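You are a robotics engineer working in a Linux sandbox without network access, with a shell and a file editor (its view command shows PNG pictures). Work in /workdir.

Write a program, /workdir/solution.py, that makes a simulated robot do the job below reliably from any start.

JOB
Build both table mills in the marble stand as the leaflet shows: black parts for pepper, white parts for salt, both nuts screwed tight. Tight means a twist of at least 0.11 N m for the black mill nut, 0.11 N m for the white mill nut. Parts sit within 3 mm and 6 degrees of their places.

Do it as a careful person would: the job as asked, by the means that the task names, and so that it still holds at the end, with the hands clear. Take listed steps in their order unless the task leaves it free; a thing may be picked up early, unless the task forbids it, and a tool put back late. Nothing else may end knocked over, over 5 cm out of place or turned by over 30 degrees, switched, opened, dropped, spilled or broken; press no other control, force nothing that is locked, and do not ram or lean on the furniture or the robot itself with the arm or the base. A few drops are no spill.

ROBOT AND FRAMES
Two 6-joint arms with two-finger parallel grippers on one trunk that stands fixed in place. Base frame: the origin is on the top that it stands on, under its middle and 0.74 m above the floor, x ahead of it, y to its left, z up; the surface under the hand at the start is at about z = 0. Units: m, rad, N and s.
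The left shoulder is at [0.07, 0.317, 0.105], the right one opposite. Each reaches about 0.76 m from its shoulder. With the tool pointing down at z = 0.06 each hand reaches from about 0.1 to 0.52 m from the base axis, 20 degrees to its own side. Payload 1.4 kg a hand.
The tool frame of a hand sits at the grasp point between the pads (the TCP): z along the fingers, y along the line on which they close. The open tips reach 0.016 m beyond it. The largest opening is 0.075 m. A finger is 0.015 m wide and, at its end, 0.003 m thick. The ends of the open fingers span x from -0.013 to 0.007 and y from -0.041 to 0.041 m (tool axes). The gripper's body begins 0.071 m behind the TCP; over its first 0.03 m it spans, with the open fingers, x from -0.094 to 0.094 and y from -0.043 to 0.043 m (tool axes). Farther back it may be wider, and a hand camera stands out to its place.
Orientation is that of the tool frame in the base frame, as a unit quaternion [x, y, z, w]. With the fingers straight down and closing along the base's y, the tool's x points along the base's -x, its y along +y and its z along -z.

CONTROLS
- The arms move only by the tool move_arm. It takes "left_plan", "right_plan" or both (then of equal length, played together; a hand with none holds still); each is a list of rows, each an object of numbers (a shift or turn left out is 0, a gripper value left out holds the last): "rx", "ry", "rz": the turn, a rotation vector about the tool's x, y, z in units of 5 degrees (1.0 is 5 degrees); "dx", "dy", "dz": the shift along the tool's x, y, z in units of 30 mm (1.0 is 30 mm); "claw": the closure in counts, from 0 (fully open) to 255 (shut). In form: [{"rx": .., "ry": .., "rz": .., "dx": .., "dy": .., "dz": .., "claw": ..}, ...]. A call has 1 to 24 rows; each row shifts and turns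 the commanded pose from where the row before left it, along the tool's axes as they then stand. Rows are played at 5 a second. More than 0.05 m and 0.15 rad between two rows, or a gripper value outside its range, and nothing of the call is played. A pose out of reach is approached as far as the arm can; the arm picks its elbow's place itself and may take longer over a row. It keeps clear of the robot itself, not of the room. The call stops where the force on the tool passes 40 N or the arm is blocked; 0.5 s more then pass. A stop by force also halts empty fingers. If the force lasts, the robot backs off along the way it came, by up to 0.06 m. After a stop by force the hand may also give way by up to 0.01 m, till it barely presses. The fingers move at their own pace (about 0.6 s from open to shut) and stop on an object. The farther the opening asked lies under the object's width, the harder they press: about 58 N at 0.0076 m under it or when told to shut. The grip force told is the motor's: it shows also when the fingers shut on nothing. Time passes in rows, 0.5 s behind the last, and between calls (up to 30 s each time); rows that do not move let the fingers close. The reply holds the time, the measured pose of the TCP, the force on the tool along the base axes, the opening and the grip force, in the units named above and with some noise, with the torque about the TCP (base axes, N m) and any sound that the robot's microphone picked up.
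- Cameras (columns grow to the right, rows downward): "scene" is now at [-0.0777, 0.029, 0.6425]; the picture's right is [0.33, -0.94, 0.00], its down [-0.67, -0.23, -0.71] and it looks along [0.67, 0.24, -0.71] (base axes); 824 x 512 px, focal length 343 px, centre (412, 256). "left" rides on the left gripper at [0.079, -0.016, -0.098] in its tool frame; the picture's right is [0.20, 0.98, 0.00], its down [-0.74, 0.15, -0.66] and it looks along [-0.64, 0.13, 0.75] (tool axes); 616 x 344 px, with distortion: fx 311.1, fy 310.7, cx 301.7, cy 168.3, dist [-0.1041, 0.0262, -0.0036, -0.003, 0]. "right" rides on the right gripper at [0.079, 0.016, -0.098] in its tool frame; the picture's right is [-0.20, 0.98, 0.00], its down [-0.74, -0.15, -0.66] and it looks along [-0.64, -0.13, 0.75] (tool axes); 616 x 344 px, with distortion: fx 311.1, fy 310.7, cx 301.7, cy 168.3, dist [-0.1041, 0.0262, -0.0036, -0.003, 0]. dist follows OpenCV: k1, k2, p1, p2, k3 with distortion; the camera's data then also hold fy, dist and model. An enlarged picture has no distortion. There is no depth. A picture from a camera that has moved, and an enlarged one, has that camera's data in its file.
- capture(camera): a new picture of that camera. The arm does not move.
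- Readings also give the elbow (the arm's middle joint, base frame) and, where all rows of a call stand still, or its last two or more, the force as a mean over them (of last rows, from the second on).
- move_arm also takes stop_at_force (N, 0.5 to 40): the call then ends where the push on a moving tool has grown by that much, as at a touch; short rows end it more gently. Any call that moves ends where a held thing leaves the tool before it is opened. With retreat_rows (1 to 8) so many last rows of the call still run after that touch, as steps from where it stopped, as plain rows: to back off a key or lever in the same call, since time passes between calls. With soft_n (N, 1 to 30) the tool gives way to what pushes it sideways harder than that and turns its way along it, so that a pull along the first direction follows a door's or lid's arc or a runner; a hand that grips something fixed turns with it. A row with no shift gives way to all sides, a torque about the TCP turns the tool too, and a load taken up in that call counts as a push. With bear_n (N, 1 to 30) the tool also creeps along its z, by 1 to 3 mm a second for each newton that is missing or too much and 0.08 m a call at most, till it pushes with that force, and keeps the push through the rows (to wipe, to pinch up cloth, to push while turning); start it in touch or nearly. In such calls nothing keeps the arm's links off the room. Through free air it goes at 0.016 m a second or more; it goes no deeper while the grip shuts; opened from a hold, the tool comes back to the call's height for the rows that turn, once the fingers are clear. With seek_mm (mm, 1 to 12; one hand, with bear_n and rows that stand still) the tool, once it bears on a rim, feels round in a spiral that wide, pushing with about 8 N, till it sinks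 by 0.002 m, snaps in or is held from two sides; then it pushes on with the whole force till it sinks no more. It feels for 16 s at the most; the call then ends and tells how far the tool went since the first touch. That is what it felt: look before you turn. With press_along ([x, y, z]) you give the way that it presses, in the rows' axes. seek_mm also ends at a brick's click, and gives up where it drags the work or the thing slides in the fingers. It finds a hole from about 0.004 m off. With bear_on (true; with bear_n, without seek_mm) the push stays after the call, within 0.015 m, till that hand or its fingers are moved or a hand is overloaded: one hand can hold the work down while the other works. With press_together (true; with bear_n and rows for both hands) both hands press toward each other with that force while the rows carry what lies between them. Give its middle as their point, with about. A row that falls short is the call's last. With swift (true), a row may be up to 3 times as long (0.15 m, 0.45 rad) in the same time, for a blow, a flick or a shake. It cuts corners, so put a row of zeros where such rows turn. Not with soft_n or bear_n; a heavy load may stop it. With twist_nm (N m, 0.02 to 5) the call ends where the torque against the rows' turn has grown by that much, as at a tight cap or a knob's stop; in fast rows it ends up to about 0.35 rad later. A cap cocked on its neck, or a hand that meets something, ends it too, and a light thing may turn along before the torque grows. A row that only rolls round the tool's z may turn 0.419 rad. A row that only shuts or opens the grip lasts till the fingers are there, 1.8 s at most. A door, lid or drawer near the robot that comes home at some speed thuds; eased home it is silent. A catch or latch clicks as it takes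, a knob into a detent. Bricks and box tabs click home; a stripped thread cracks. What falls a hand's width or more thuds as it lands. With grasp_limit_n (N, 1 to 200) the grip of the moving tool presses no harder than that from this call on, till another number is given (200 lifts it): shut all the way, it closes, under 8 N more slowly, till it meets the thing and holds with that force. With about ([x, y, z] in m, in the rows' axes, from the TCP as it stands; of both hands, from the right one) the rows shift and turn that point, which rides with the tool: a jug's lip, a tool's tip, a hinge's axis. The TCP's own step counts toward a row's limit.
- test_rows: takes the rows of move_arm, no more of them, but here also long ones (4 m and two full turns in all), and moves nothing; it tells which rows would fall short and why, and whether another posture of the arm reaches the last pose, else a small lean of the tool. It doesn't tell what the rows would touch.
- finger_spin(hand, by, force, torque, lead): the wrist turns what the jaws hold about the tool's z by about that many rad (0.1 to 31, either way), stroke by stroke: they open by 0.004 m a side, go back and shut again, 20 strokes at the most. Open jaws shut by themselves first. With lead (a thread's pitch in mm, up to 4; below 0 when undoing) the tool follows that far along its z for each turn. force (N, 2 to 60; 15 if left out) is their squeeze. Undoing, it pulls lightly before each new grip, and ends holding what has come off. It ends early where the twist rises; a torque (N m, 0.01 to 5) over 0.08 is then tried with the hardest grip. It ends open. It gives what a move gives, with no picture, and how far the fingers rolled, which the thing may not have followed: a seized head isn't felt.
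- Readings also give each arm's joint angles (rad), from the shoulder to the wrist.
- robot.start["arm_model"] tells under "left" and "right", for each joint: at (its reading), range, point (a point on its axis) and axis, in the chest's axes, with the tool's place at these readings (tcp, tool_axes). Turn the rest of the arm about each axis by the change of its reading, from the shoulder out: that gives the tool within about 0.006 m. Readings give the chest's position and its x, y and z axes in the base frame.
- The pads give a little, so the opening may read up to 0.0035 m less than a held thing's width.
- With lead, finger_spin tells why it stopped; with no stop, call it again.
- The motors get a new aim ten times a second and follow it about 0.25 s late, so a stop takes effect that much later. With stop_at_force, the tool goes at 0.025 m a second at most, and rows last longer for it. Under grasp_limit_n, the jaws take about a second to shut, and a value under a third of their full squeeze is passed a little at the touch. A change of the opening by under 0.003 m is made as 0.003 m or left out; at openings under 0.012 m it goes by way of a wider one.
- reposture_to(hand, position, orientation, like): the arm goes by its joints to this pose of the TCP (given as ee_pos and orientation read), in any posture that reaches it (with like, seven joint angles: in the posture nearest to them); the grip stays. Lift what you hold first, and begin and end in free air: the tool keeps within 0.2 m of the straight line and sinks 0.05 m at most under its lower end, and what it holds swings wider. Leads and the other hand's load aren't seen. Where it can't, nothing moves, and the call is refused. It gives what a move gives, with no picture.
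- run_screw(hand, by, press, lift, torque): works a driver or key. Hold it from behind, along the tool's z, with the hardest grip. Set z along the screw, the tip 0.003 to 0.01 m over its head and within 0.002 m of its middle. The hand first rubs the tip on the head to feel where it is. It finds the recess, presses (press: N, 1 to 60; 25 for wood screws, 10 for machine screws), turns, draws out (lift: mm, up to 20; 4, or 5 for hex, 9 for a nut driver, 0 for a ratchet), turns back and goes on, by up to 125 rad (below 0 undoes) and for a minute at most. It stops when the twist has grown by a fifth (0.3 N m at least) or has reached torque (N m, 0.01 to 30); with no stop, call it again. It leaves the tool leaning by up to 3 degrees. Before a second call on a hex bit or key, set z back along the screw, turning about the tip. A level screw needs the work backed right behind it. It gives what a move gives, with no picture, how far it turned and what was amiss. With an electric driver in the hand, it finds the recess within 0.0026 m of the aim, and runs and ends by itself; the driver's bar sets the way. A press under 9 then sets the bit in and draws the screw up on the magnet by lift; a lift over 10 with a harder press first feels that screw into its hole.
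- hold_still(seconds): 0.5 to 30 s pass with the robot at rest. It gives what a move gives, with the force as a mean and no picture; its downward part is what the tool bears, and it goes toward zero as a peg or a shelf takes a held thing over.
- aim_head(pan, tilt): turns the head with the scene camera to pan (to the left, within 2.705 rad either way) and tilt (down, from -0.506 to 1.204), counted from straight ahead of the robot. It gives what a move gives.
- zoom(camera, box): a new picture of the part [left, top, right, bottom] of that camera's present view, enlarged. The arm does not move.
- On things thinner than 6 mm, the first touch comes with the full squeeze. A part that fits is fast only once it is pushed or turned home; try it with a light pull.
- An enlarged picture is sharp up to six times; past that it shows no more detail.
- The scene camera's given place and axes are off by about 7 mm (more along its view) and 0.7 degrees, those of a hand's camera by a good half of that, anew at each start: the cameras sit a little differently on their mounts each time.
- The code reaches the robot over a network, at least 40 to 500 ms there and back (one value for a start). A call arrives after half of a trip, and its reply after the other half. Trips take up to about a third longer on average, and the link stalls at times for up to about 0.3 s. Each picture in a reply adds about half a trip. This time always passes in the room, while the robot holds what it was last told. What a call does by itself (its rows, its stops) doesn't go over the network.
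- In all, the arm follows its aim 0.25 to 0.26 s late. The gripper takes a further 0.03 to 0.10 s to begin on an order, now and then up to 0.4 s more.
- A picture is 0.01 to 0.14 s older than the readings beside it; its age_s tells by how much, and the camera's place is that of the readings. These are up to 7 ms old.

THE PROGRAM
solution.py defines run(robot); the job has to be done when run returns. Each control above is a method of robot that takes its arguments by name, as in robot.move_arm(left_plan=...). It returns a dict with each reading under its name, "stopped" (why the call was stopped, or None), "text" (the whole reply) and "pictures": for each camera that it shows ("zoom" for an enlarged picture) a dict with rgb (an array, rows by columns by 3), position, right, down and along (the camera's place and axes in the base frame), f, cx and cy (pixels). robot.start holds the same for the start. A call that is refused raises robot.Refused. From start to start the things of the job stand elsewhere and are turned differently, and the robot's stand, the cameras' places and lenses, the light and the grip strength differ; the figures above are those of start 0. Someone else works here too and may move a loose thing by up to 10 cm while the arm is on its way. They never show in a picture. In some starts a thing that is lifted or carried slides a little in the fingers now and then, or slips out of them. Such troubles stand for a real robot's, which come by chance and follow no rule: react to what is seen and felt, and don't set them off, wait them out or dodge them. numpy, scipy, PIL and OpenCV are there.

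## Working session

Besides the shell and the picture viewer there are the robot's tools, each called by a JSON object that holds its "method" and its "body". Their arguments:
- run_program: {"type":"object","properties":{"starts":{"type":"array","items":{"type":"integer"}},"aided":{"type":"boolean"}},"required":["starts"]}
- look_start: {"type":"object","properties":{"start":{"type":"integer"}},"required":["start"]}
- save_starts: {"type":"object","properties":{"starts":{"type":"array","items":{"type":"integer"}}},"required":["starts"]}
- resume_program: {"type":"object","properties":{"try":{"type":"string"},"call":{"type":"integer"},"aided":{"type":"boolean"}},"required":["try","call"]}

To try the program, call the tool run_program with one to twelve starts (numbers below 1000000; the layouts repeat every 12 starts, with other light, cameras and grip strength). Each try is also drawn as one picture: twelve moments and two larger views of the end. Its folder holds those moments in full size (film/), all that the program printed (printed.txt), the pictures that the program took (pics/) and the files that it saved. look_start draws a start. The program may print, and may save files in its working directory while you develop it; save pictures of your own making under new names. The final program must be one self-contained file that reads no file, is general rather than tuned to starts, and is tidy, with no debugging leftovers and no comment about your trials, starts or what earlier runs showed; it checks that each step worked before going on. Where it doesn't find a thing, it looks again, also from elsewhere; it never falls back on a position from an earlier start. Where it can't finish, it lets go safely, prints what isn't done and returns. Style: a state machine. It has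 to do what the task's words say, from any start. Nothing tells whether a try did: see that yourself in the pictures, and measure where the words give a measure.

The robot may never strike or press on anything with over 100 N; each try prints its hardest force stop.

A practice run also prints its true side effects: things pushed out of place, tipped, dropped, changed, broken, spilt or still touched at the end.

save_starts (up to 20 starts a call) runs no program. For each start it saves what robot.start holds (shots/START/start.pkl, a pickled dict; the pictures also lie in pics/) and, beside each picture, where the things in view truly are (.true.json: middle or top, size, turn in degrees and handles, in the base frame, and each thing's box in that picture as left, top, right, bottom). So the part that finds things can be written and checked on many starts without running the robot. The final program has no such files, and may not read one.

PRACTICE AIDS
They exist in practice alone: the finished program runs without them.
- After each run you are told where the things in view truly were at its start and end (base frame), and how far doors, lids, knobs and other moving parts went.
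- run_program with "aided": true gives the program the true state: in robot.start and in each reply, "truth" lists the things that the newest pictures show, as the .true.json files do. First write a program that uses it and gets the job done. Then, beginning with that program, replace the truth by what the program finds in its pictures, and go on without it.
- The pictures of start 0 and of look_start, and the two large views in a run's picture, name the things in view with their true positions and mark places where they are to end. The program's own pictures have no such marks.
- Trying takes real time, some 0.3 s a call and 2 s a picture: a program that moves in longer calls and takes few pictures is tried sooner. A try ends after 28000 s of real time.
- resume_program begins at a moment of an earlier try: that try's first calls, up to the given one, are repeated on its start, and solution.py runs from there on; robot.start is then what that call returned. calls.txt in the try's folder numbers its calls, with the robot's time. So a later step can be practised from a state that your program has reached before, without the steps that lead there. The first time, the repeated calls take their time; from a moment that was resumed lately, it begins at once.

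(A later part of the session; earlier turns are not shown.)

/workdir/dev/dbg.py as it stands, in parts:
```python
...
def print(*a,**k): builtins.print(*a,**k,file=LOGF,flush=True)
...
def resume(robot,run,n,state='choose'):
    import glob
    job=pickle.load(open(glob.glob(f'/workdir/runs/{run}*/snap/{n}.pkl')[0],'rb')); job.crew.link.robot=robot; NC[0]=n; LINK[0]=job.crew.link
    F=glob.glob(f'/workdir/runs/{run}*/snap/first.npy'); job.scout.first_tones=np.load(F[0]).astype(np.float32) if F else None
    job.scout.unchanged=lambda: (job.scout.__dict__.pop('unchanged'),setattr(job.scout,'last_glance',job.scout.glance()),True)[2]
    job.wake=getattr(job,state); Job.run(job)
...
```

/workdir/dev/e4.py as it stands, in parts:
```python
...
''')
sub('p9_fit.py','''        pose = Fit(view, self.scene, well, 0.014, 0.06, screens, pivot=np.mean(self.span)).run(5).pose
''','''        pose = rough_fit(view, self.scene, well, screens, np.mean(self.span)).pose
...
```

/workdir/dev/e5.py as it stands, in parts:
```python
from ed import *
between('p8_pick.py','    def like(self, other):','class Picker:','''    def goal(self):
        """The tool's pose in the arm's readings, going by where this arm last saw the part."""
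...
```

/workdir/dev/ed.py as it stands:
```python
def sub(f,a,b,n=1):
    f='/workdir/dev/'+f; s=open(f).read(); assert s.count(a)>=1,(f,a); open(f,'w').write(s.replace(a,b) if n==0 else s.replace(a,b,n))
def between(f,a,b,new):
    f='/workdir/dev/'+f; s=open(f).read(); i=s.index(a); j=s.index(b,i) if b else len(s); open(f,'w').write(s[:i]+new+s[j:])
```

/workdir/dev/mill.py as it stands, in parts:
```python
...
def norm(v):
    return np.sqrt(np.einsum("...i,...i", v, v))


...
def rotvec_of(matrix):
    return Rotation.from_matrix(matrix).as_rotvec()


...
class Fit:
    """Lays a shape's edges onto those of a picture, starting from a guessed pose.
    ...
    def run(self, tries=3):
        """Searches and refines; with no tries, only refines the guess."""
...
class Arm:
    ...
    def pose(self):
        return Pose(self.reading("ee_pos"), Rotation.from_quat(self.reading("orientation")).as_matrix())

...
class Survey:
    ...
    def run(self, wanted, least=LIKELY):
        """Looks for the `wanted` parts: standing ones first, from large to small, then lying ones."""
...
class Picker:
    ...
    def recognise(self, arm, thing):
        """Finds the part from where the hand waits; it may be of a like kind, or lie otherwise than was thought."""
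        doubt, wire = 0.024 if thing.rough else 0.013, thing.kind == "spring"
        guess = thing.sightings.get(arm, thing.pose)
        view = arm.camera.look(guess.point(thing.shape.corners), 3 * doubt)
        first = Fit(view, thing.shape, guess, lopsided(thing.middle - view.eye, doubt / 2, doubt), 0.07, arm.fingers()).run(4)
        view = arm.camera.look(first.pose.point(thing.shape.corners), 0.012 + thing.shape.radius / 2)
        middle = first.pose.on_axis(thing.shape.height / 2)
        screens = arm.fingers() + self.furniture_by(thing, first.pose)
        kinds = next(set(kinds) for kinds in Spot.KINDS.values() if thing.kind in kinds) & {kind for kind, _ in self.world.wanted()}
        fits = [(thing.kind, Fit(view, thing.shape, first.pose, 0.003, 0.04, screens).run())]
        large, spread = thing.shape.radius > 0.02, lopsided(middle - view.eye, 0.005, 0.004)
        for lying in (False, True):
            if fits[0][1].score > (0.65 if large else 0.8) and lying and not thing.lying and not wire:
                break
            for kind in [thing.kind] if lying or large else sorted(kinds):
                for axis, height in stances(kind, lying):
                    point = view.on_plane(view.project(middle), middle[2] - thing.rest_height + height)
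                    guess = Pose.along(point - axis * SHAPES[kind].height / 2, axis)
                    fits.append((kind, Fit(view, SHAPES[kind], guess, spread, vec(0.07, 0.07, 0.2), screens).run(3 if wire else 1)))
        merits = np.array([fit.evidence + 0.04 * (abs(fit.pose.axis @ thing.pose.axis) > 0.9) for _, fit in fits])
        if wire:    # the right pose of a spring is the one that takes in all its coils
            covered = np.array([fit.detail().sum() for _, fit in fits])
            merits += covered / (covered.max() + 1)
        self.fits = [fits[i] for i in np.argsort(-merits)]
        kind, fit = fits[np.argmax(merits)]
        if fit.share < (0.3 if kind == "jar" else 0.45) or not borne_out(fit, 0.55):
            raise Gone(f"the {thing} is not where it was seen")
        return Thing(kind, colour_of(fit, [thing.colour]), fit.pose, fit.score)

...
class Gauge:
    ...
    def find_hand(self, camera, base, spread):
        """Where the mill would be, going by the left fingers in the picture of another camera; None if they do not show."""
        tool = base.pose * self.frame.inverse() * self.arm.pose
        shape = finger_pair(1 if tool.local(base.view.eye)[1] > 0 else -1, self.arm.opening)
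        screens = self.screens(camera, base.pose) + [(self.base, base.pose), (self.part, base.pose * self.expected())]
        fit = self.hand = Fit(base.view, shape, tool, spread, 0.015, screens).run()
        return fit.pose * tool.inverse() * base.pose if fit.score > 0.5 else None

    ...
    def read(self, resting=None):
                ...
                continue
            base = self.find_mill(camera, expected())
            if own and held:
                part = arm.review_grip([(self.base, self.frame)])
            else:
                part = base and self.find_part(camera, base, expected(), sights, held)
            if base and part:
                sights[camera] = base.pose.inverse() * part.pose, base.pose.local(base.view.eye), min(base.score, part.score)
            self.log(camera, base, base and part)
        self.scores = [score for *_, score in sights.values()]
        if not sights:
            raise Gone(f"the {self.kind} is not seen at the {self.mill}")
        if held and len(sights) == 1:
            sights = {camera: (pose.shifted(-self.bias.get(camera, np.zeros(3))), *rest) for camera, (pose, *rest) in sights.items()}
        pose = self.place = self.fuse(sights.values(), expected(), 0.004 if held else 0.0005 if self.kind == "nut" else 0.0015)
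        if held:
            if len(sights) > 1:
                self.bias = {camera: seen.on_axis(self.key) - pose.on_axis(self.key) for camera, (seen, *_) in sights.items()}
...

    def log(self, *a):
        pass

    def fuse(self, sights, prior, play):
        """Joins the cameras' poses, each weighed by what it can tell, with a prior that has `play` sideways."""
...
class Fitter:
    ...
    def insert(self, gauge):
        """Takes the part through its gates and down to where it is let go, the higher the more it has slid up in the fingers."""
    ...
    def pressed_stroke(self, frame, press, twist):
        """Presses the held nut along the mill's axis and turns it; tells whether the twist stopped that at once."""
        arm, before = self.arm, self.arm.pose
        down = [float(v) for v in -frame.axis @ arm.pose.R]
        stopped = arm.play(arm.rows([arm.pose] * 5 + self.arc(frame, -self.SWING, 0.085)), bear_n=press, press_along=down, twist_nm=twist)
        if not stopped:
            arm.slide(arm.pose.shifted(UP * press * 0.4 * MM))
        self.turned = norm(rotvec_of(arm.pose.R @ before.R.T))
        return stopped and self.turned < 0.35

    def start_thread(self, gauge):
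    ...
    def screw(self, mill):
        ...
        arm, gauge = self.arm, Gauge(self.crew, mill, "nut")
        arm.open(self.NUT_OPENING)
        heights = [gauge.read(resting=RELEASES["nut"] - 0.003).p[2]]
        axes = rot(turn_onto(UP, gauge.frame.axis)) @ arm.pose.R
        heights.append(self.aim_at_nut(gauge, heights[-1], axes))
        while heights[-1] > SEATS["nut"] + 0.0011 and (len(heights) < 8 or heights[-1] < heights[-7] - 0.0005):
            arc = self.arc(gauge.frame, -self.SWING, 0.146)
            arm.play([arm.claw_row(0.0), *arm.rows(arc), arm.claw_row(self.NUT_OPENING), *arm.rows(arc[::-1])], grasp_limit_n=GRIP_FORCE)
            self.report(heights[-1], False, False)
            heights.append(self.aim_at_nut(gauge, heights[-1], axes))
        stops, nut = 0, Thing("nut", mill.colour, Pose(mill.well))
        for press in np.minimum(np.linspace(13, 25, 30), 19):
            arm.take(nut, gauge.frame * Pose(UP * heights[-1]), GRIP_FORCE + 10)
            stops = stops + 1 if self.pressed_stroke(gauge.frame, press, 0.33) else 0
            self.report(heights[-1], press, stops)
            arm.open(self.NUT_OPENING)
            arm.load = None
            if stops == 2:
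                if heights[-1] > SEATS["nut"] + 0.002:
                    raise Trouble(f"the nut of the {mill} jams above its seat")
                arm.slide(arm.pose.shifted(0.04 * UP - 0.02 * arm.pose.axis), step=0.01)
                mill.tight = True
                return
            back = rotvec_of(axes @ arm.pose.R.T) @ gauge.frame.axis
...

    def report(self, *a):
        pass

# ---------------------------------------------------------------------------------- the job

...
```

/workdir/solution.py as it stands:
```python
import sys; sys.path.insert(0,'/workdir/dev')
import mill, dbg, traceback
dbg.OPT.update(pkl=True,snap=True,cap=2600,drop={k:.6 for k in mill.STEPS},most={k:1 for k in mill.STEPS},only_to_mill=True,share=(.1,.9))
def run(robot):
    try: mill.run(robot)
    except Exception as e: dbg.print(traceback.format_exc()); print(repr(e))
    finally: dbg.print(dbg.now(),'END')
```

```bash
cd /workdir/dev; cat dbg.py build.sh stub.py jl.sh sm.py t8.py
```

```text
"""dev hooks: prints states, fits and truth; saves overlays."""
import time, pickle, numpy as np, cv2, mill, traceback, os
from mill import *
np.set_printoptions(precision=1,suppress=True,linewidth=190)
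import builtins
LOGF=open('log.txt','w')
def print(*a,**k): builtins.print(*a,**k,file=LOGF,flush=True)
mill.print=print
REF=[]; T={}; LINK=[None]; NC=[0]; PIC=[0]; OPT=dict(overlay=True,pkl=False,verbose=True)
NAME={'peppercorn jar':('jar','black'),'rock salt jar':('jar','white')}
def kc(o):
    n=o['name'].split()
    if o['name'] in NAME: return NAME[o['name']]
    if n[-1] in STEPS and 'thumb' not in n: return n[-1],'steel' if n[-1] in STEEL else n[0]
_call=Link.call
def call(self,control,**a):
    LINK[0]=self; NC[0]+=1
    if NC[0]>OPT.get('cap',1e9): raise RuntimeError('cap')
    r=_call(self,control,**a)
    if control in('zoom','capture'):
        T['last']=r.get('truth')
        if 'all' in T: T['all'].update({(o['name'],tuple(np.round(o['centre'],2))):o for o in r.get('truth') or []})
    elif control!='test_rows' and any(w in r.get('text','') for w in('reach','meet','thud','crack','click')):
        print('   !',NC[0],[l for l in r['text'].split('\n') if any(w in l for w in('reach','meet','thud','crack','click'))])
    if control=='move_arm' and r.get('stopped') and OPT['verbose']:
        h='left' if 'left_plan' in a else 'right'
        print('      stop',NC[0],r['stopped'][11:].replace('(left hand)','')[:34],np.array(r[h+'_wrist_force']))
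    return r
Link.call=call
def now(): return f"[{NC[0]} t{LINK[0].readings.get('time',0):.0f} cpu{time.process_time():.0f}]" if LINK[0] else '[]'
def draw(view,fits,txt):
    if not OPT['overlay']: return
    im=(255*(view.rgb[:,:,::-1]/255.)**(1/1.4)).astype(np.uint8).copy()
    for k,f in enumerate(fits):
        if f is None: continue
        for u in view.project(f.edges(f.pose)[0]):
            x,y=int(round(u[0])),int(round(u[1]))
            if 0<=x<im.shape[1]-1 and 0<=y<im.shape[0]-1: im[y:y+2,x:x+2]=[(0,255,0),(255,0,255),(0,255,255)][k%3]
    cv2.putText(im,f'{NC[0]} {txt}',(4,14),0,.5,(255,255,0)); os.makedirs('ov',exist_ok=True); cv2.imwrite(f'ov/{NC[0]:04d}_{PIC[0]}.jpg',im,[cv2.IMWRITE_JPEG_QUALITY,88]); PIC[0]+=1
    if OPT['pkl']: pickle.dump(dict(rgb=view.rgb.astype(np.uint8),eye=view.eye,axes=view.axes,f=view.f,centre=view.centre,truth=T.get('last'),poses=[f and (f.guess.p,f.guess.R,f.pose.p,f.pose.R) for f in fits],txt=txt),open(f'ov/{NC[0]:04d}_{PIC[0]-1}.pkl','wb'))
def wrap_method(cls,name):
    def deco(f):
        old=getattr(cls,name)
        def new(self,*a,**k): return f(old,self,*a,**k)
        new.__name__=name; setattr(cls,name,new)
    return deco
for st in 'wake survey choose search pick deliver fit_in check regrip screw inspect recover give_up'.split():
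    @wrap_method(Job,st)
    def _(old,self,st=st):
        if st not in('choose','fit_in','check'): print(now(),st.upper(),*( [(g:=self.grasp).arm.name,g.thing,g.thing.middle*1000,'lying' if g.thing.lying else '' if g.thing.upright else 'upside', 'lean',round(np.arcsin(-g.pose.R[2,0]),2),'side',round(np.arcsin(g.pose.R[2,1]),2),'open',round(g.opening,3),'hold',round(g.thing.pose.local(g.pose.point(TIPS))[2],3)] if st=='pick' else []))
        r=old(self)
        if st in('survey','search'):
            w=self.world
            print('    stand',w.stand.p[:2]*1000,np.degrees(bearing(w.stand.R[:,0])).round(),'lack',less(w.wanted(),w.loose),'clutter',len(w.clutter),' '.join(f"{t.kind[:2]}{t.colour[0]}{t.score:.2f}{'' if t.upright else 'L' if t.lying else 'U'}" for t in w.loose))
        return r
def true_rel(g):
    L=T.get('last')
    if not L: return None
    jars=[o for o in L if kc(o)==('jar',g.mill.colour)]
    parts=[o for o in L if kc(o) and kc(o)[0]==g.kind]
    if g.kind=='jar':
        st=[o for o in L if o['name']=='marble mill stand']
        if not st or not jars: return None
        S=Pose(at_height(st[0]['centre'],0),rot(UP*np.radians(st[0]['yaw'])))
        W=min((S.point(w*vec(1,s,1)) for w in WELLS for s in(1,-1)),key=lambda w:norm(w-g.mill.well))
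        return np.r_[(np.array(jars[0]['centre'])-W-UP*.074)*1000,jars[0]['tilt']]
    if not jars or not parts: return None
    j=np.array(jars[0]['centre']); o=min(parts,key=lambda o:norm(np.array(o['centre'])-j-UP*.08))
    return np.r_[(np.array(o['centre'])-j+UP*(.074-g.part.height/2))*1000,o['tilt'],jars[0]['tilt']]
@wrap_method(Gauge,'find_mill')
def _(old,self,camera,expected):
    r=old(self,camera,expected)
    if r is None: print('      no mill in',camera.name,NC[0])
    return r
def log(self,camera,base,part):
    hand=self.__dict__.pop('hand',None)
    if base: draw(base.view,[base,part and (part if part.view is base.view else None)] if hand is None else [base,part,hand],f'{camera.name} {self.kind} {base.score:.2f} {part.score if part else 0:.2f}')
    self.txt=getattr(self,'txt','')
    if base and part:
        p=base.pose.inverse()*part.pose
        self.txt+=f' {camera.name[0]}{p.on_axis(self.part.height/2)*1000-UP*self.part.height*500}{base.score:.2f}/{part.score:.2f}'
        if hand: self.txt+=f' h{hand.score:.2f}{(base.pose.local(part.guess.on_axis(self.part.height/2))-UP*self.part.height/2)*1000}'
    elif base: self.txt+=f' {camera.name[0]} nopart'
    t=true_rel(self)
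    if t is not None: self.tr=t
Gauge.log=log
@wrap_method(Gauge,'read')
def _(old,self,resting=None):
    self.txt=''; self.tr=None; e=self.expected() if resting is None else None
    p=old(self,resting)
    if e: self.txt+=f' e{e.on_axis(self.part.height/2)*1000-UP*self.part.height*500}'
    if OPT['verbose']: print('     ',NC[0],'G',p.on_axis(self.part.height/2)*1000-UP*self.part.height*500,f'{np.degrees(angle_between(p.axis,UP)):.1f}','true',self.tr,self.txt)
    return p
@wrap_method(Picker,'recognise')
def _(old,self,arm,thing):
    try: return old(self,arm,thing)
    finally:
        F=self.fits
        draw(F[0][1].view,[F[0][1]],f'recog {F[0][0]} {F[0][1].score:.2f}')
        print('    recog',NC[0],' '.join(f"{k}{f.pose.axis[2]:+.1f}:{f.score:.2f}/{f.evidence:.2f}" for k,f in F[:4]),'pale',round(F[0][1].paleness(),2),'det',round(F[0][1].detail().mean(),2),'off',(F[0][1].pose.on_axis(F[0][1].shape.height/2)-thing.middle)*1000)
@wrap_method(Picker,'look')
def _(old,self,arm,shape,guess,*a,**k):
    f=old(self,arm,shape,guess,*a,**k); draw(f.view,[f],f'look {f.score:.2f}')
    if OPT['verbose']: print('      look',NC[0],f'{f.score:.2f} d{f.detail().mean():.1f}',arm.pose.local(f.pose.p)*1000)
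    return f
@wrap_method(Arm,'review_grip')
def _(old,self,*a):
    g=self.grip; f=old(self,*a)
    if f: draw(f.view,[f],f'grip {f.score:.2f}')
    if OPT['verbose'] and (not a or not f or norm(g.p-self.grip.p)>.0015): print('      grip',NC[0],g.p*1000,'->',self.grip.p*1000,self.grip.axis,'w',self.opening,f and round(f.score,2))
    return f
def relyaw():
    L=T.get('last') or []; N=[o for o in L if kc(o) and kc(o)[0]=='nut' and o['centre'][2]>.1]
    return [(o['name'][0],(o['yaw']-j['yaw'])%360,j['yaw']) for o in N for j in L if kc(j)==('jar',kc(o)[1])]
Fitter.report=lambda self,h,firm,stopped: print('    stroke',NC[0],round(h*1000,2),round(firm),stopped,round(getattr(self,'turned',0),2),self.arm.reading('wrist_force'),self.arm.reading('wrist_torque').tolist(),relyaw())
@wrap_method(Scout,'search')
def _(old,self):
    n=len(self.blind); t=time.process_time(); r=old(self); print('    search',NC[0],r,n,'->',len(self.blind),[str(t) for t in self.world.loose[-2:]],round(time.process_time()-t,1)); return r
# ---- snapshots for resume
@wrap_method(Job,'choose')
def _(old,self):
    L=self.crew.link; r,L.robot=L.robot,None; rd=L.readings; L.readings={k:v for k,v in rd.items() if k not in('pictures','arm_model')}
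    g,self.scout.last_glance=self.scout.last_glance,None
    os.makedirs('snap',exist_ok=True)
    ft,self.scout.first_tones=self.scout.first_tones,None
    if not os.path.exists('snap/first.npy') and ft is not None: np.save('snap/first.npy',ft.astype(np.float16))
    if OPT.get('snap') and 'wake' not in self.__dict__: pickle.dump(self,open(f'snap/{NC[0]}.pkl','wb'))
    L.robot=r; L.readings=rd; self.scout.last_glance=g; self.scout.first_tones=ft
    return old(self)
def resume(robot,run,n,state='choose'):
    import glob
    job=pickle.load(open(glob.glob(f'/workdir/runs/{run}*/snap/{n}.pkl')[0],'rb')); job.crew.link.robot=robot; NC[0]=n; LINK[0]=job.crew.link
    F=glob.glob(f'/workdir/runs/{run}*/snap/first.npy'); job.scout.first_tones=np.load(F[0]).astype(np.float32) if F else None
    job.scout.unchanged=lambda: (job.scout.__dict__.pop('unchanged'),setattr(job.scout,'last_glance',job.scout.glance()),True)[2]
    job.wake=getattr(job,state); Job.run(job)
@wrap_method(Aim,'note')
def _(old,self,spot,play,passed):
    old(self,spot,play,passed); print('      peck',NC[0],'ok' if passed else 'MISS',spot[:2]*1000,'play',round(play*1000,2),'next',self.best(play)[:2]*1000)
@wrap_method(Picker,'shove')
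def _(old,self,thing):
    print('    shove',thing.thing,thing.stroke*1000); return old(self,thing)
@wrap_method(Arm,'reaches')
def _(old,self,poses):
    r=old(self,poses)
    if not r: REF.append(self.name[0])
    elif REF: print('    refused',NC[0],''.join(REF)); REF.clear()
    return r
@wrap_method(Fitter,'watch')
def _(old,self,gauge):
    old(self,gauge)
    if len(gauge.vantages)!=1: print('    watch',NC[0],[c.name for c in gauge.cameras],len(gauge.vantages))
@wrap_method(HandCamera,'with_bearings')
def _(old,self,*a):
    c=old(self,*a); print('    bearings',NC[0],self.name,np.degrees(rotvec_of(c.error.R))); return c


# ---- fault injection: OPT['drop']={kind:probability}; drops the load somewhere along the carry
RNG=np.random.default_rng(); DROPS={}
@wrap_method(Arm,'sweep')
def _(old,self,postures):
    t=self.load
    if t is None or RNG.random()>=OPT.get('drop',{}).get(t.kind,0) or DROPS.get(t.kind,0)>=OPT.get('most',{}).get(t.kind,2) or (OPT.get('only_to_mill') and not T.get('to_mill')): return old(self,postures)
    DROPS[t.kind]=DROPS.get(t.kind,0)+1
    rows=[]; self.play=lambda r: rows.extend(r); old(self,postures); del self.play
    n=max(1,int(len(rows)*RNG.uniform(*OPT.get('share',(.1,1.0))))); rows=rows[:n]
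    k=max(0,n-3); rows[k]=dict(rows[k],**self.claw_row(min(self.opening+.012,.075)))
    try: self.play(rows)
    except Trouble: pass
    print('  INJECT',NC[0],t,'row',n,'at',self.pose.p*1000); self.link.call('hold_still',seconds=1.0); self.play([self.claw_row(0)])
    raise Trouble('injected: the held thing left the tool')
@wrap_method(Fitter,'approach')
def _(old,self,*a):
    T['to_mill']=True
    try: return old(self,*a)
    finally: T['to_mill']=False
@wrap_method(Survey,'run_on_changes')
def _(old,self,*a):
    n=len(self.things); old(self,*a); print('    changes',NC[0],[(str(t),round(float(t.score),2),t.middle*1000,t.pose.axis) for t in self.things[n:]])
@wrap_method(Scout,'survey')
def _(old,self):
    T['all']={}; old(self)
    odd=[o for o in T['all'].values() if kc(o) and o['centre'][2]<.08 and not any((t.kind,t.colour)==kc(o) and norm(t.middle-o['centre'])<.02 and abs(np.degrees(np.arccos(np.clip(t.pose.axis[2],-1,1)))-o['tilt'])%180<30 for t in self.world.loose)]
    if odd: print('    UNMATCHED',[(o['name'],np.array(o['centre'])*1000,o['tilt']) for o in odd])
    T.pop('all')

@wrap_method(Job,'pick')
def _(old,self):
    if self.grasp.thing.kind==OPT.get('until'): raise RuntimeError('until')
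    return old(self)
#!/bin/sh
cd /workdir/dev && cat p[0-9]_*.py > mill.py
import sys; sys.path.insert(0,'/workdir/dev')
import mill, dbg, traceback
dbg.OPT.update(pkl=True,snap=True,cap=2200)
def run(robot):
    try: mill.run(robot)
    except Exception as e: dbg.print(traceback.format_exc()); print(repr(e))
    finally: dbg.print(dbg.now(),'END')
#!/bin/sh
# jl.sh RUN [cols] [max]: recovery-related lines
grep -E "PICK|INJECT|UNMATCH|changes|recog|^[a-z_]+: |shove|in place|search |Error|END|does not|not done|refused" /workdir/runs/$1*/log.txt | sed 's/  */ /g; s/\[ /[/g; s/ \]/]/g; s/array//g; s/cpu[0-9]*//; s/ side -*0.0 / /' | awk '/^ search/{if(!s)printf " S"; printf " %s",$2; s=1; next}{if(s)print ""; s=0; print}' | cut -c1-${2:-150} | head -${3:-60}
"""sm.py RUN : one line per insertion + troubles"""
import sys,glob,re
for f in sorted(glob.glob(f'/workdir/runs/{sys.argv[1]}*/log.txt') or glob.glob(f'/workdir/runs/{sys.argv[1]}*/printed.txt')):
    L=open(f).read().split('\n'); out=[]; pk=''; reads=0; st=[]; t=''; err=[]
    for l in L:
        s=l.strip()
        m=re.match(r'\[(\d+) t(\d+) cpu(\d+)\]',s)
        if m: t=m.group(1)
        if s.startswith('peck'): pk+='o' if ' ok ' in s else 'x'
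        elif re.match(r'\d+ G',s):
            reads+=1; m=re.match(r'\d+ G \[(.*?)\].*?true \[(.*?)\]',s)
            if m:
                a,b=[[float(v) for v in g.split()] for g in m.groups()]; err.append(((a[0]-b[0])**2+(a[1]-b[1])**2)**.5)
        elif s.startswith('stroke'): st.append(s.split())
        elif s.endswith('is in place'):
            e=sorted(err[-4:]); out.append(f"{s.split()[1][:2]}{s.split()[4][0]}:{pk}/{reads}"+(f"e{e[len(e)//2]:.1f}" if e else '')); pk='';reads=0; err=[]
        elif s.endswith('is tight'):
            out.append(f"tight({sum(x[3]=='0' for x in st)}+{','.join(x[5][1:] if x[5][0]=='0' else x[5][:3] for x in st if x[3]!='0')} h{st[-1][2]})"); st=[];reads=0;err=[]
        elif re.match(r'(\w+: |not done|Traceback|\w+Error|both mills|shove|watch|the .* does not sit)',s): out.append(f'\n   @{t} {pk} {s[:90]}\n  '); pk=''
        elif s.startswith('!'): out.append('\n   '+s[:100]+'\n  ')
        elif s.startswith('refused'): out.append('R%d'%len(s.split()[2]))
        elif s.startswith('search'): out.append('S'+s.split()[1])
        elif s.endswith('END'): out.append(s)
    print(f.split('/')[-2],' '.join(out).replace('\n   \n','\n'))
from emu import *
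import sys
from dbg import kc
for s in map(int,sys.argv[1:]):
    t0=time.time(); r=Rob(s); L=Link(r); h=HeadCamera(L); w=World(); top=TopView(h,3)
    arms=[Arm(L,'left',1),Arm(L,'right',-1)]; B=[a.body(.85) for a in arms]
    w.room=find_room(top); find_stand(top,w,B)
    sv=Survey(h,top,w,B,.01,lambda t:True)
    w.board=find_board(top,h,sv.hidden)
    T=sv.run(w.wanted()); w.clutter=sv.clutter([])
    st=[o for o in truth(s) if 'marble' in o['name']][0]
    print(s,'stand',(w.stand.p[:2]-st['centre'][:2])*1000,'board',w.board and w.board.p,round(time.time()-t0,1),'lack',less(w.wanted(),T))
    tr=[o for o in truth(s) if kc(o)]; txt=[]
    for t in T:
        o=min(tr,key=lambda o:norm(t.middle-o['centre'])); d=norm(t.middle-o['centre'])*1000
        ok=kc(o)==(t.kind,t.colour) and d<15 and abs(np.degrees(np.arccos(t.pose.axis[2]))-o['tilt'])<20
        txt.append(f"{t.kind[:2]}{t.colour[0]}{t.score:.2f}"+('' if ok else f'<<BAD {t.middle} {t.pose.axis} {d:.0f}>>'))
    print('    ',' '.join(txt))
```

```bash
cd /workdir/dev; mkdir -p bak8 && cp p[0-9]_*.py bak8/; cat > /tmp/e.py <<'E'
from ed import *
f='p9_fit.py'
sub(f,'''        fit = self.hand = Fit(base.view, shape, tool, spread, 0.015, screens).run()
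''','''        fit = Fit(base.view, shape, tool, spread, 0.015, screens).run()
        self.hand = fit  #DBG
''')
sub(f,"self.log(camera, base, base and part)\n","self.log(camera, base, base and part)  #DBG\n")
sub(f,'''    def log(self, *a):
        pass

''','')
sub(f,'''        self.turned = norm(rotvec_of(arm.pose.R @ before.R.T))
        return stopped and self.turned < 0.35
''','''        self.turned = norm(rotvec_of(arm.pose.R @ before.R.T))  #DBG
        return stopped and norm(rotvec_of(arm.pose.R @ before.R.T)) < 0.35
''')
sub(f,"self.report(heights[-1], False, False)\n","self.report(heights[-1], False, False)  #DBG\n")
sub(f,"self.report(heights[-1], press, stops)\n","self.report(heights[-1], press, stops)  #DBG\n")
sub(f,'''

    def report(self, *a):
        pass''','')
sub('p8_pick.py',"self.fits = [fits[i] for i in np.argsort(-merits)]\n","self.fits = [fits[i] for i in np.argsort(-merits)]  #DBG\n")
E
PYTHONPATH=. python /tmp/e.py
cat > build.sh <<'E'
#!/bin/sh
cd /workdir/dev && cat p[0-9]_*.py > mill.py && grep -v '#DBG' mill.py > final.py
E
sh build.sh; tail -5 p9_fit.py; python -c "import final"
(python t8.py 12 13 14 15 16 17 > /tmp/a.txt 2>&1 &  python t8.py 18 19 20 21 22 23 > /tmp/b.txt 2>&1; wait); cat /tmp/a.txt /tmp/b.txt
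```

```text
            back = rotvec_of(axes @ arm.pose.R.T) @ gauge.frame.axis
            lift = UP * max(0.0, heights[-1] + self.NUT_HOLD + 0.002 - gauge.frame.local(arm.pose.point(TIPS))[2])
            arm.play(arm.rows([arm.pose] + [pose.shifted(lift) for pose in self.arc(gauge.frame, back, 0.146)]))
            heights.append(self.aim_at_nut(gauge, heights[-1], axes))
        raise Trouble(f"the nut of the {mill} does not get tight")
12 stand [3.  1.9] board [0.2 0.3 0. ] 33.1 lack []
     crs0.79 jaw0.87 crs0.74 cob0.87 cow0.89 nuw0.94 nub0.86 riw0.95 rib0.94 sps0.74 jab0.72 sps0.68
13 stand [3.2 3.1] board [0.2 0.4 0. ] 11.1 lack []
     crs0.84 crs0.82 jab0.85 jaw0.89 cow0.84 cob0.75 nuw0.89 nub0.81 riw0.91 rib0.92 sps0.73 sps0.75
14 stand [1.6 1.1] board [ 0.2  0.4 -0. ] 35.2 lack [('nut', 'black'), ('spring', 'steel')]
     crs0.81 crs0.82 jaw0.91 nuw0.92 cow0.80 riw0.97 cob0.76 rib0.94 sps0.89 jab0.67
15 stand [1.2 0.6] board [ 0.2  0.3 -0. ] 12.3 lack []
     crs0.80 crs0.86 jaw0.88 jab0.75 nuw0.92 cob0.89 nub0.83 cow0.94 rib0.95 riw0.94 sps0.89 sps0.69
16 stand [0.4 0.6] board [ 0.2  0.2 -0. ] 11.7 lack []
     crs0.82 crs0.81 jab0.86 jaw0.86 nub0.83 cob0.87 cow0.89 nuw0.89 rib0.95 riw0.95 sps0.73 sps0.71
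17 stand [0.9 0.4] board [ 0.2  0.3 -0. ] 12.0 lack []
     crs0.81 crs0.80 jaw0.88 jab0.76 nub0.78 nuw0.86 cow0.84 cob0.86 riw0.90 rib0.88 sps0.78 sps0.73
18 stand [ 0.1 -0.1] board [ 0.3  0.2 -0. ] 12.0 lack []
     crs0.88 jaw0.88 jab0.77 crs0.87 nuw0.88 nub0.86 cow0.89 cob0.89 riw0.97 rib0.98 sps0.74 sps0.77
19 stand [0.5 0. ] board [ 0.2  0.1 -0. ] 16.8 lack []
     crs0.86 crs0.85 jaw0.88 jab0.76 nub0.80 cob0.87 cow0.80 nuw0.87 riw0.93 rib0.91 sps0.87 sps0.68
20 stand [-0.6 -0.3] board [ 0.2  0.2 -0. ] 17.4 lack []
     crs0.86 crs0.83 jaw0.91 jab0.79 nuw0.91 cow0.89 nub0.80 cob0.91 riw0.96 rib0.98 sps0.78 sps0.62
21 stand [ 0.1 -0.1] board [ 0.2  0.3 -0. ] 16.3 lack [('ring', 'white')]
     crs0.86 crs0.80 jaw0.88 jab0.77 nub0.82 cow0.86 cob0.77 nuw0.93 rib0.91 sps0.79 sps0.86
22 stand [2.6 2.2] board [ 0.2  0.3 -0. ] 10.3 lack []
     crs0.80 crs0.83 jab0.83 jaw0.85 nuw0.87 cob0.90 nub0.83 cow0.87 rib0.90 riw0.95 sps0.74 sps0.74
23 stand [2.5 1.3] board [ 0.2  0.3 -0. ] 17.6 lack [('ring', 'white')]
     crs0.75 crs0.84 jaw0.87 jab0.76 nub0.85 cow0.86 cob0.87 rib0.98 nuw0.86 sps0.76 sps0.79
```

```bash
cd /workdir; cp solution.py dev/stub_inject.py; cp dev/final.py solution.py
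```

```text
(no output)
```

{"method": "run_program", "body": {"starts": [36,38]}}

```text
start 36: the program ran to its end; ended at 1340 s after 974 calls; force stops 0; side effects: none; picture: runs/032_start36/film.png
truly, at the start (base frame, m): marble mill stand middle [0.369, 0.289, 0.013], turned -86.0 degrees; peppercorn jar middle [0.52, -0.117, 0.074], turned 154.0 degrees; mill spring middle [0.138, 0.457, 0.008], turned 65.0 degrees; black grinding ring middle [0.351, 0.465, 0.012], turned -31.0 degrees; black grinding cone middle [0.281, 0.469, 0.01], turned 119.0 degrees; steel mill crown middle [0.451, 0.103, 0.025], turned 59.0 degrees; rock salt jar middle [0.335, 0.073, 0.074], turned -123.0 degrees; mill spring middle [0.487, 0.372, 0.008], turned -167.0 degrees; white grinding ring middle [0.574, 0.466, 0.012], turned 4.0 degrees; white grinding cone middle [0.421, 0.439, 0.01], turned -165.0 degrees; steel mill crown middle [0.47, 0.013, 0.025], turned 148.0 degrees; black mill nut middle [0.473, 0.509, 0.009], turned -36.0 degrees; white mill nut middle [0.479, 0.214, 0.009], turned -27.0 degrees; red crossbar middle [0.4, -0.3, 0.021], turned 0.0 degrees; bar rest middle [0.4, -0.255, 0.007], turned 0.0 degrees; funnel bridge middle [0.4, -0.215, 0.018], turned 0.0 degrees
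truly, at the end (base frame, m): marble mill stand middle [0.369, 0.289, 0.013], turned -86.0 degrees; peppercorn jar middle [0.375, 0.346, 0.086], turned -50.0 degrees; mill spring middle [0.374, 0.346, 0.116], turned 31.0 degrees; black grinding cone middle [0.374, 0.346, 0.134], turned 124.0 degrees; steel mill crown middle [0.382, 0.236, 0.127], turned -130.0 degrees; rock salt jar middle [0.382, 0.236, 0.086], turned 71.0 degrees; white grinding ring middle [0.382, 0.236, 0.12], turned -164.0 degrees; steel mill crown middle [0.374, 0.347, 0.127], turned -107.0 degrees; black mill nut middle [0.375, 0.346, 0.16], turned 20.0 degrees; white mill nut middle [0.382, 0.236, 0.16], turned 86.0 degrees
the jar of the pepper mill is in place
the jar of the salt mill is in place
the spring of the pepper mill is in place
the spring of the salt mill is in place
the ring of the pepper mill is in place
the ring of the salt mill is in place
the cone of the pepper mill is in place
the cone of the salt mill is in place
the crown of the pepper mill is in place
the crown of the salt mill is in place
the nut of the pepper mill is in place
the nut of the pepper mill is tight
the nut of the salt mill is in place
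the nut of the salt mill is tight
both mills are built

start 38: the program ran to its end; ended at 1638 s after 1108 calls; force stops 0; side effects: none; picture: runs/032_start38/film.png
truly, at the start (base frame, m): marble mill stand middle [0.304, 0.42, 0.013], turned -92.0 degrees; peppercorn jar middle [0.406, 0.322, 0.074], turned -6.0 degrees; mill spring middle [0.357, 0.159, 0.008], turned -17.0 degrees; black grinding ring middle [0.275, 0.624, 0.012], turned -71.0 degrees; black grinding cone middle [0.127, 0.495, 0.01], turned -115.0 degrees; steel mill crown middle [0.31, 0.053, 0.025], turned -144.0 degrees; rock salt jar middle [0.137, -0.029, 0.074], turned 165.0 degrees; mill spring middle [0.56, 0.514, 0.008], turned 93.0 degrees; white grinding ring middle [0.35, 0.582, 0.012], turned -179.0 degrees; white grinding cone middle [0.393, 0.078, 0.01], turned -159.0 degrees; steel mill crown middle [0.338, 0.236, 0.025], turned 138.0 degrees; white mill nut middle [0.414, 0.225, 0.009], turned 76.0 degrees; red crossbar middle [0.35, -0.25, 0.021], turned 0.0 degrees; black thumb nut middle [0.415, -0.38, 0.009], turned -180.0 degrees; bar rest middle [0.35, -0.205, 0.007], turned 0.0 degrees; funnel bridge middle [0.35, -0.165, 0.018], turned 0.0 degrees
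truly, at the end (base frame, m): marble mill stand middle [0.305, 0.42, 0.013], turned -92.0 degrees; peppercorn jar middle [0.314, 0.476, 0.086], turned -37.0 degrees; black grinding ring middle [0.315, 0.475, 0.12], turned -157.0 degrees; black grinding cone middle [0.314, 0.476, 0.134], turned 145.0 degrees; steel mill crown middle [0.314, 0.475, 0.127], turned -113.0 degrees; rock salt jar middle [0.313, 0.366, 0.086], turned 101.0 degrees; mill spring middle [0.312, 0.366, 0.116], turned -47.0 degrees; white grinding ring middle [0.312, 0.366, 0.12], turned -4.0 degrees; steel mill crown middle [0.312, 0.366, 0.127], turned -15.0 degrees; black mill nut middle [0.314, 0.476, 0.16], turned 121.0 degrees; white mill nut middle [0.313, 0.366, 0.16], turned -47.0 degrees
the jar of the pepper mill is in place
the jar of the salt mill is in place
the spring of the pepper mill is in place
the spring of the salt mill is in place
the ring of the pepper mill is in place
the ring of the salt mill is in place
the cone of the pepper mill is in place
the cone of the salt mill is in place
the crown of the pepper mill is in place
the crown of the salt mill is in place
the nut of the salt mill is in place
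the nut of the salt mill is tight
deliver: the left arm stopped in row 18 (left hand): the held thing left the tool
the nut of the pepper mill is in place
the nut of the pepper mill is tight
both mills are built
```

View /workdir/runs/032_start38/film.png

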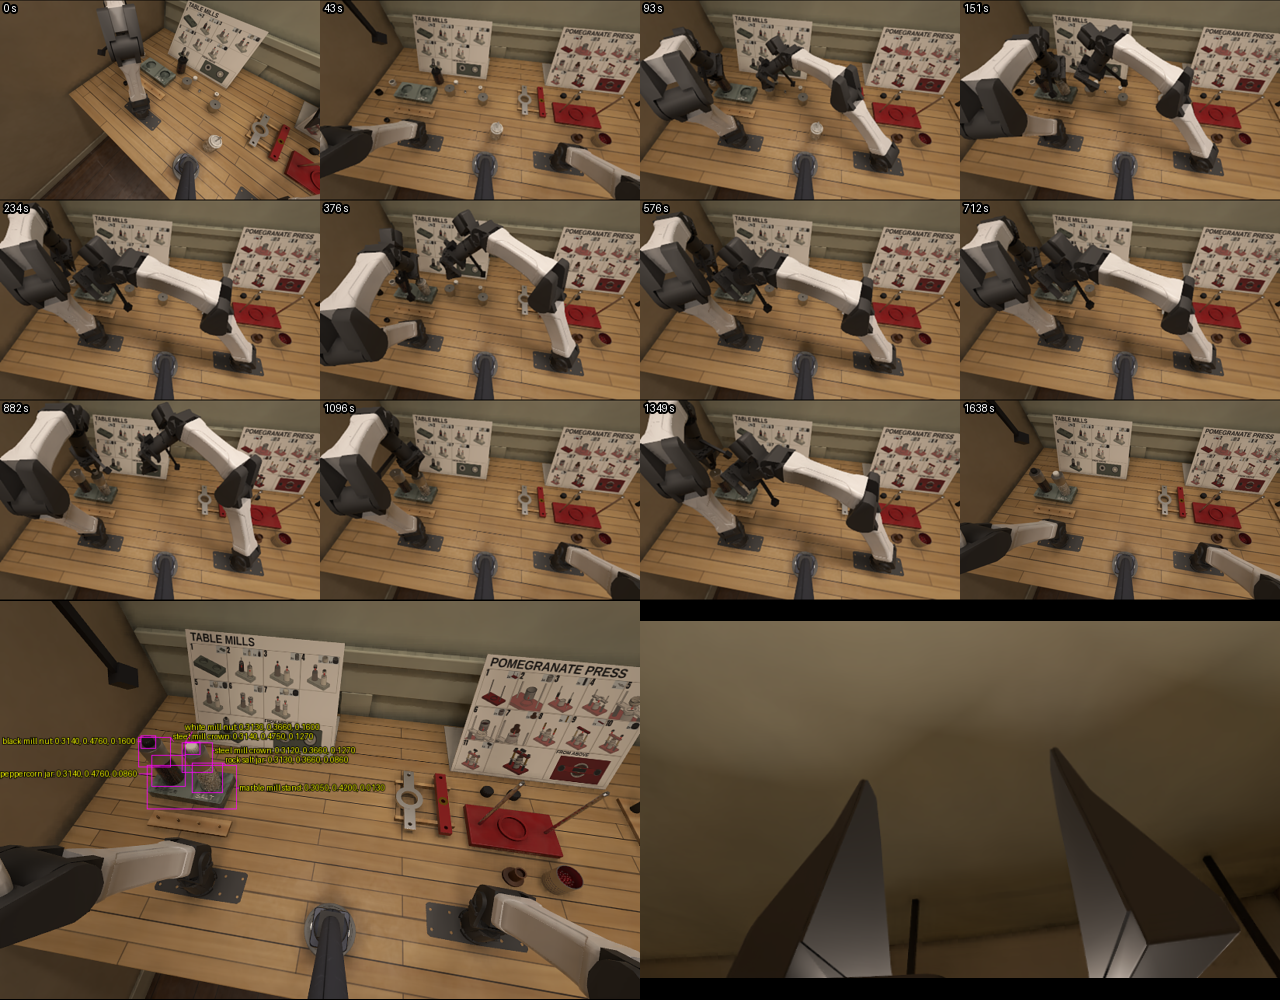

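```bash
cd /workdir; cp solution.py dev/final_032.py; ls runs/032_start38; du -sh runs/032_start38
```

```text
calls.txt
film
film.png
pics
printed.txt
solution.py
194M	runs/032_start38
```

```bash
cd /workdir/dev; cat t35.py; ls ../runs/031_start28/snap ../runs/031_start31/snap ../runs/031_start29/snap | tr '\n' ' '; du -sh ../runs/* | sort -h | tail -30 | tr '\n' ' '
```

```text
import pickle,numpy as np,mill,time,sys
from mill import *
np.set_printoptions(precision=3,suppress=True,linewidth=170)
for f,kind in (('027_start2/snap/1029','nut'),('027_start0/snap/228','jar'),('027_start0/snap/40','jar'),('027_start0/snap/40','spring')):
    j=pickle.load(open(f'/workdir/runs/{f}.pkl','rb')); w=j.world
    t=[t for t in w.loose if t.kind==kind][0]; w.clutter=[(s,p) for s,p in w.clutter if s.gap(p,t.middle)>.005]; print(f,t,t.middle,t.pose.axis)
    for arm in j.crew.arms:
      for holds in holds_on(t):
        for cr in (False,True):
            t0=time.time(); G=j.picker.grasps(arm,t,w.mills[0],holds,cr)
            print('  ',arm.name,holds,cr,len(G),round(time.time()-t0,1),[(round(float(c),2),round(float(np.arcsin(-g.pose.R[2,0])),2),round(float(np.arcsin(g.pose.R[2,1])),2),round(float(t.pose.local(g.pose.point(TIPS))[2]),3)) for c,g in G[:3]])
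    t0=time.time(); G=j.picker.push_offs(j.crew.left,t); print('   push',len(G),round(time.time()-t0,1),[(round(float(c),2),g.stroke) for c,g in G[:3]])
../runs/031_start28/snap: 1002.pkl 1023.pkl 1044.pkl 1066.pkl 1072.pkl 140.pkl 197.pkl 253.pkl 306.pkl 361.pkl 40.pkl 408.pkl 463.pkl 515.pkl 556.pkl 610.pkl 665.pkl 707.pkl 743.pkl 772.pkl 800.pkl 828.pkl 860.pkl 891.pkl 90.pkl 918.pkl 939.pkl 960.pkl 981.pkl first.npy  ../runs/031_start29/snap: 1001.pkl 1147.pkl 1157.pkl 1164.pkl 1174.pkl 1181.pkl 129.pkl 1316.pkl 1351.pkl 1390.pkl 1438.pkl 1478.pkl 1529.pkl 1581.pkl 1635.pkl 1667.pkl 1716.pkl 174.pkl 1773.pkl 1831.pkl 1862.pkl 1877.pkl 1890.pkl 1903.pkl 221.pkl 272.pkl 317.pkl 370.pkl 420.pkl 463.pkl 49.pkl 524.pkl 577.pkl 613.pkl 654.pkl 707.pkl 761.pkl 804.pkl 869.pkl 906.pkl 91.pkl 958.pkl first.npy  ../runs/031_start31/snap: 103.pkl 1038.pkl 1086.pkl 1130.pkl 1175.pkl 1222.pkl 1265.pkl 1310.pkl 1354.pkl 1400.pkl 1447.pkl 1493.pkl 154.pkl 1540.pkl 1583.pkl 1630.pkl 1673.pkl 1717.pkl 1763.pkl 1808.pkl 1853.pkl 1900.pkl 1947.pkl 1995.pkl 2040.pkl 2088.pkl 2132.pkl 2180.pkl 220.pkl 2225.pkl 2269.pkl 2313.pkl 2361.pkl 2406.pkl 2451.pkl 2496.pkl 2543.pkl 2583.pkl 271.pkl 320.pkl 372.pkl 428.pkl 47.pkl 478.pkl 484.pkl 513.pkl 557.pkl 618.pkl 633.pkl 640.pkl 673.pkl 688.pkl 695.pkl 702.pkl 708.pkl 714.pkl 720.pkl 765.pkl 779.pkl 786.pkl 792.pkl 798.pkl 804.pkl 810.pkl 855.pkl 912.pkl 956.pkl 997.pkl first.npy 542M	../runs/018_start0 563M	../runs/021_start2 567M	../runs/020_start2 610M	../runs/030_start16 696M	../runs/016_start0 714M	../runs/015_start0 723M	../runs/018_start5 737M	../runs/021_start9 769M	../runs/020_start4 770M	../runs/017_start3 779M	../runs/030_start12 802M	../runs/027_start0 822M	../runs/027_start6 856M	../runs/025_start10 862M	../runs/030_start19 872M	../runs/020_start6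 886M	../runs/021_start11 899M	../runs/027_start1 906M	../runs/020_start8 977M	../runs/018_start3 983M	../runs/025_start2 993M	../runs/017_start1 1.2G	../runs/025_start9 1.2G	../runs/031_start27 1.2G	../runs/031_start28 1.4G	../runs/018_start1 1.5G	../runs/021_start7 1.7G	../runs/031_start29 1.8G	../runs/027_start2 2.8G	../runs/031_start31 
```

```bash
cd /workdir; for d in runs/01[4-9]_* runs/02[0-4]_*; do rm -rf $d/pics $d/ov $d/snap; done; df -h . | tail -1
cat > dev/rs.sh <<'E'
#!/bin/sh
# rs.sh RUN N [extra OPT] : writes a resume stub
cat > /workdir/solution.py <<F
import sys; sys.path.insert(0,'/workdir/dev')
import mill, dbg, traceback
dbg.OPT.update(pkl=True,snap=True,cap=$2+${4:-700},$3)
def run(robot):
    try: dbg.resume(robot,'$1',$2)
    except Exception as e: dbg.print(traceback.format_exc()); print(repr(e))
    finally: dbg.print(dbg.now(),'END')
F
E
sh dev/rs.sh 031_start28 918 "until='crown'"; cat solution.py; sh dev/jl.sh 031_start28 170 200 | tail -42
```

```text
/dev/vda        252G   22G   60G  27% /
import sys; sys.path.insert(0,'/workdir/dev')
import mill, dbg, traceback
dbg.OPT.update(pkl=True,snap=True,cap=918+700,until='crown')
def run(robot):
    try: dbg.resume(robot,'031_start28',918)
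    except Exception as e: dbg.print(traceback.format_exc()); print(repr(e))
    finally: dbg.print(dbg.now(),'END')
 recog 561 ring+1.0:0.90/0.96 ring+1.0:0.90/0.96 nut-1.0:0.45/0.43 nut+1.0:0.36/0.32 pale 0.24 det 0.39 off [-7.1 -4.2 -6.6]
the ring of the pepper mill is in place
[614 t631 ] PICK left white ring [157.2 236.2 12.] lean 0.34 side -0.24 open 0.046 hold 0.012
 recog 617 ring+1.0:0.82/0.88 ring+1.0:0.81/0.86 nut-1.0:0.42/0.40 nut+1.0:0.35/0.32 pale 1.16 det 0.89 off [-8.6 -4.4 4.1]
the ring of the salt mill is in place
[668 t690 ] PICK left black cone [437.6 352.6 10.] lean 0.29 open 0.043 hold 0.009
 recog 671 cone+1.0:0.74/0.75 cone+1.0:0.74/0.75 cone-0.0:0.53/0.52 cone+0.1:0.52/0.51 pale 0.29 det 0.44 off [-3.4 -8.8 -3.7]
 INJECT 686 black cone row 13 at [354.1 327.1 208.8]
deliver: injected: the held thing left the tool
 UNMATCHED [('black grinding cone', ([605., 364., 11.]), 90)]
check: the cone is not seen on the pepper mill
[746 t775 ] PICK left black cone [606.1 366.7 11.7] lying lean -0.51 side -0.45 open 0.035 hold 0.014
 recog 749 cone+0.0:0.70/0.71 cone-0.0:0.54/0.53 cone+0.0:0.45/0.44 cone-0.1:0.45/0.43 pale 0.65 det 0.68 off [1.1 -5.6 0.5]
pick: the black cone was lost from sight
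[774 t794 ] PICK left black cone [606.1 366.7 11.7] lying lean -0.51 side -0.45 open 0.035 hold 0.014
 recog 777 cone+0.0:0.70/0.70 cone-0.0:0.54/0.53 cone+0.0:0.50/0.49 cone+0.0:0.49/0.47 pale 0.63 det 0.71 off [1. -3.6 0.6]
pick: the black cone was lost from sight
[802 t822 ] PICK left black cone [606.1 366.7 11.7] lying lean -0.51 side -0.45 open 0.035 hold 0.014
 recog 805 cone+0.0:0.68/0.69 cone+0.0:0.49/0.48 cone-0.0:0.47/0.46 cone-0.1:0.46/0.43 pale 0.67 det 0.72 off [1. -4.1 0.4]
pick: the black cone was lost from sight
[830 t850 ] PICK left black cone [606.1 366.7 11.7] lying lean -0.52 side -0.42 open 0.035 hold 0.014
 recog 834 cone+0.0:0.71/0.72 cone+0.0:0.68/0.69 cone+0.0:0.43/0.41 nut-1.0:0.45/0.43 pale 0.53 det 0.64 off [0.8 -4.3 0.9]
pick: the black cone was lost from sight
[862 t882 ] PICK left black cone [606.1 366.7 11.7] lying lean -0.52 side -0.43 open 0.035 hold 0.014
 recog 865 cone+0.0:0.71/0.72 cone+0.1:0.49/0.47 cone+0.0:0.45/0.43 cone+1.0:0.49/0.46 pale 0.64 det 0.71 off [2.7 -2.2 0.6]
pick: the black cone was lost from sight
[893 t914 ] PICK left black cone [606.1 366.7 11.7] lying lean -0.49 side -0.49 open 0.035 hold 0.014
 recog 896 cone+0.0:0.52/0.52 cone-0.0:0.49/0.48 cone-0.0:0.52/0.51 cone+0.0:0.44/0.42 pale 0.5 det 0.65 off [8.7 -1.1 5.3]
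pick: the black cone is not where it was seen
choose: neither hand can get at the black cone
choose: neither hand can get at the black cone
choose: neither hand can get at the black cone
choose: neither hand can get at the black cone
choose: neither hand can get at the black cone
choose: neither hand can get at the black cone
choose: neither hand can get at the black cone
[1068 t937 ] PICK left black cone [616.6 370.5 11.7] lying lean -0.5 side -0.49 open 0.035 hold 0.014
 recog 1071 cone+0.0:0.72/0.73 cone+0.0:0.64/0.64 cone-0.1:0.55/0.55 cone-0.0:0.47/0.46 pale 0.55 det 0.66 off [1.4 -3.1 1.8]
choose: neither hand can get at the black cone
not done: the pepper mill lacks its cone, crown, nut
not done: the salt mill lacks its cone, crown, nut
[1074 t1046 ] END
```

{"method": "resume_program", "body": {"try": "031_start28", "call": 918, "aided": true}}

```text
start 28: the program ran to its end; ended at 1202 s after 203 calls; force stops 0; side effects: none; picture: runs/033_start28/film.png
truly, at the start (base frame, m): marble mill stand middle [0.338, 0.267, 0.013], turned -91.0 degrees; peppercorn jar middle [0.152, 0.009, 0.074], turned -17.0 degrees; mill spring middle [0.327, 0.04, 0.008], turned 61.0 degrees; black grinding ring middle [0.466, 0.256, 0.012], turned 56.0 degrees; black grinding cone middle [0.435, 0.351, 0.01], turned -29.0 degrees; steel mill crown middle [0.226, -0.203, 0.025], turned -3.0 degrees; rock salt jar middle [0.461, -0.208, 0.074], turned -94.0 degrees; mill spring middle [0.411, 0.414, 0.008], turned -139.0 degrees; white grinding ring middle [0.157, 0.236, 0.012], turned 41.0 degrees; steel mill crown middle [0.402, 0.102, 0.025], turned 177.0 degrees; black mill nut middle [0.31, 0.421, 0.009], turned -99.0 degrees;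 white mill nut middle [0.492, 0.396, 0.009], turned -48.0 degrees; funnel bridge middle [0.4, -0.315, 0.018], turned 0.0 degrees; bar rest middle [0.4, -0.355, 0.007], turned 0.0 degrees; red crossbar middle [0.4, -0.4, 0.021], turned 0.0 degrees; mill parts board middle [0.245, 0.235, 0.01], turned -90.0 degrees
truly, at the end (base frame, m): marble mill stand middle [0.338, 0.267, 0.013], turned -91.0 degrees; peppercorn jar middle [0.346, 0.322, 0.086], turned 57.0 degrees; black grinding ring middle [0.346, 0.321, 0.12], turned 86.0 degrees; black grinding cone middle [0.345, 0.322, 0.134], turned 129.0 degrees; steel mill crown middle [0.227, -0.205, 0.025], turned -1.0 degrees; rock salt jar middle [0.346, 0.211, 0.086], turned 170.0 degrees; mill spring middle [0.346, 0.321, 0.116], turned -128.0 degrees; white grinding ring middle [0.347, 0.211, 0.12], turned 156.0 degrees; white grinding cone middle [0.346, 0.211, 0.134], turned -168.0 degrees; steel mill crown middle [0.402, 0.102, 0.025], turned 177.0 degrees; black mill nut middle [0.31, 0.421, 0.009], turned -99.0 degrees; white mill nut middle [0.493, 0.379, 0.009], turned -51.0 degrees
RuntimeError('until')
```

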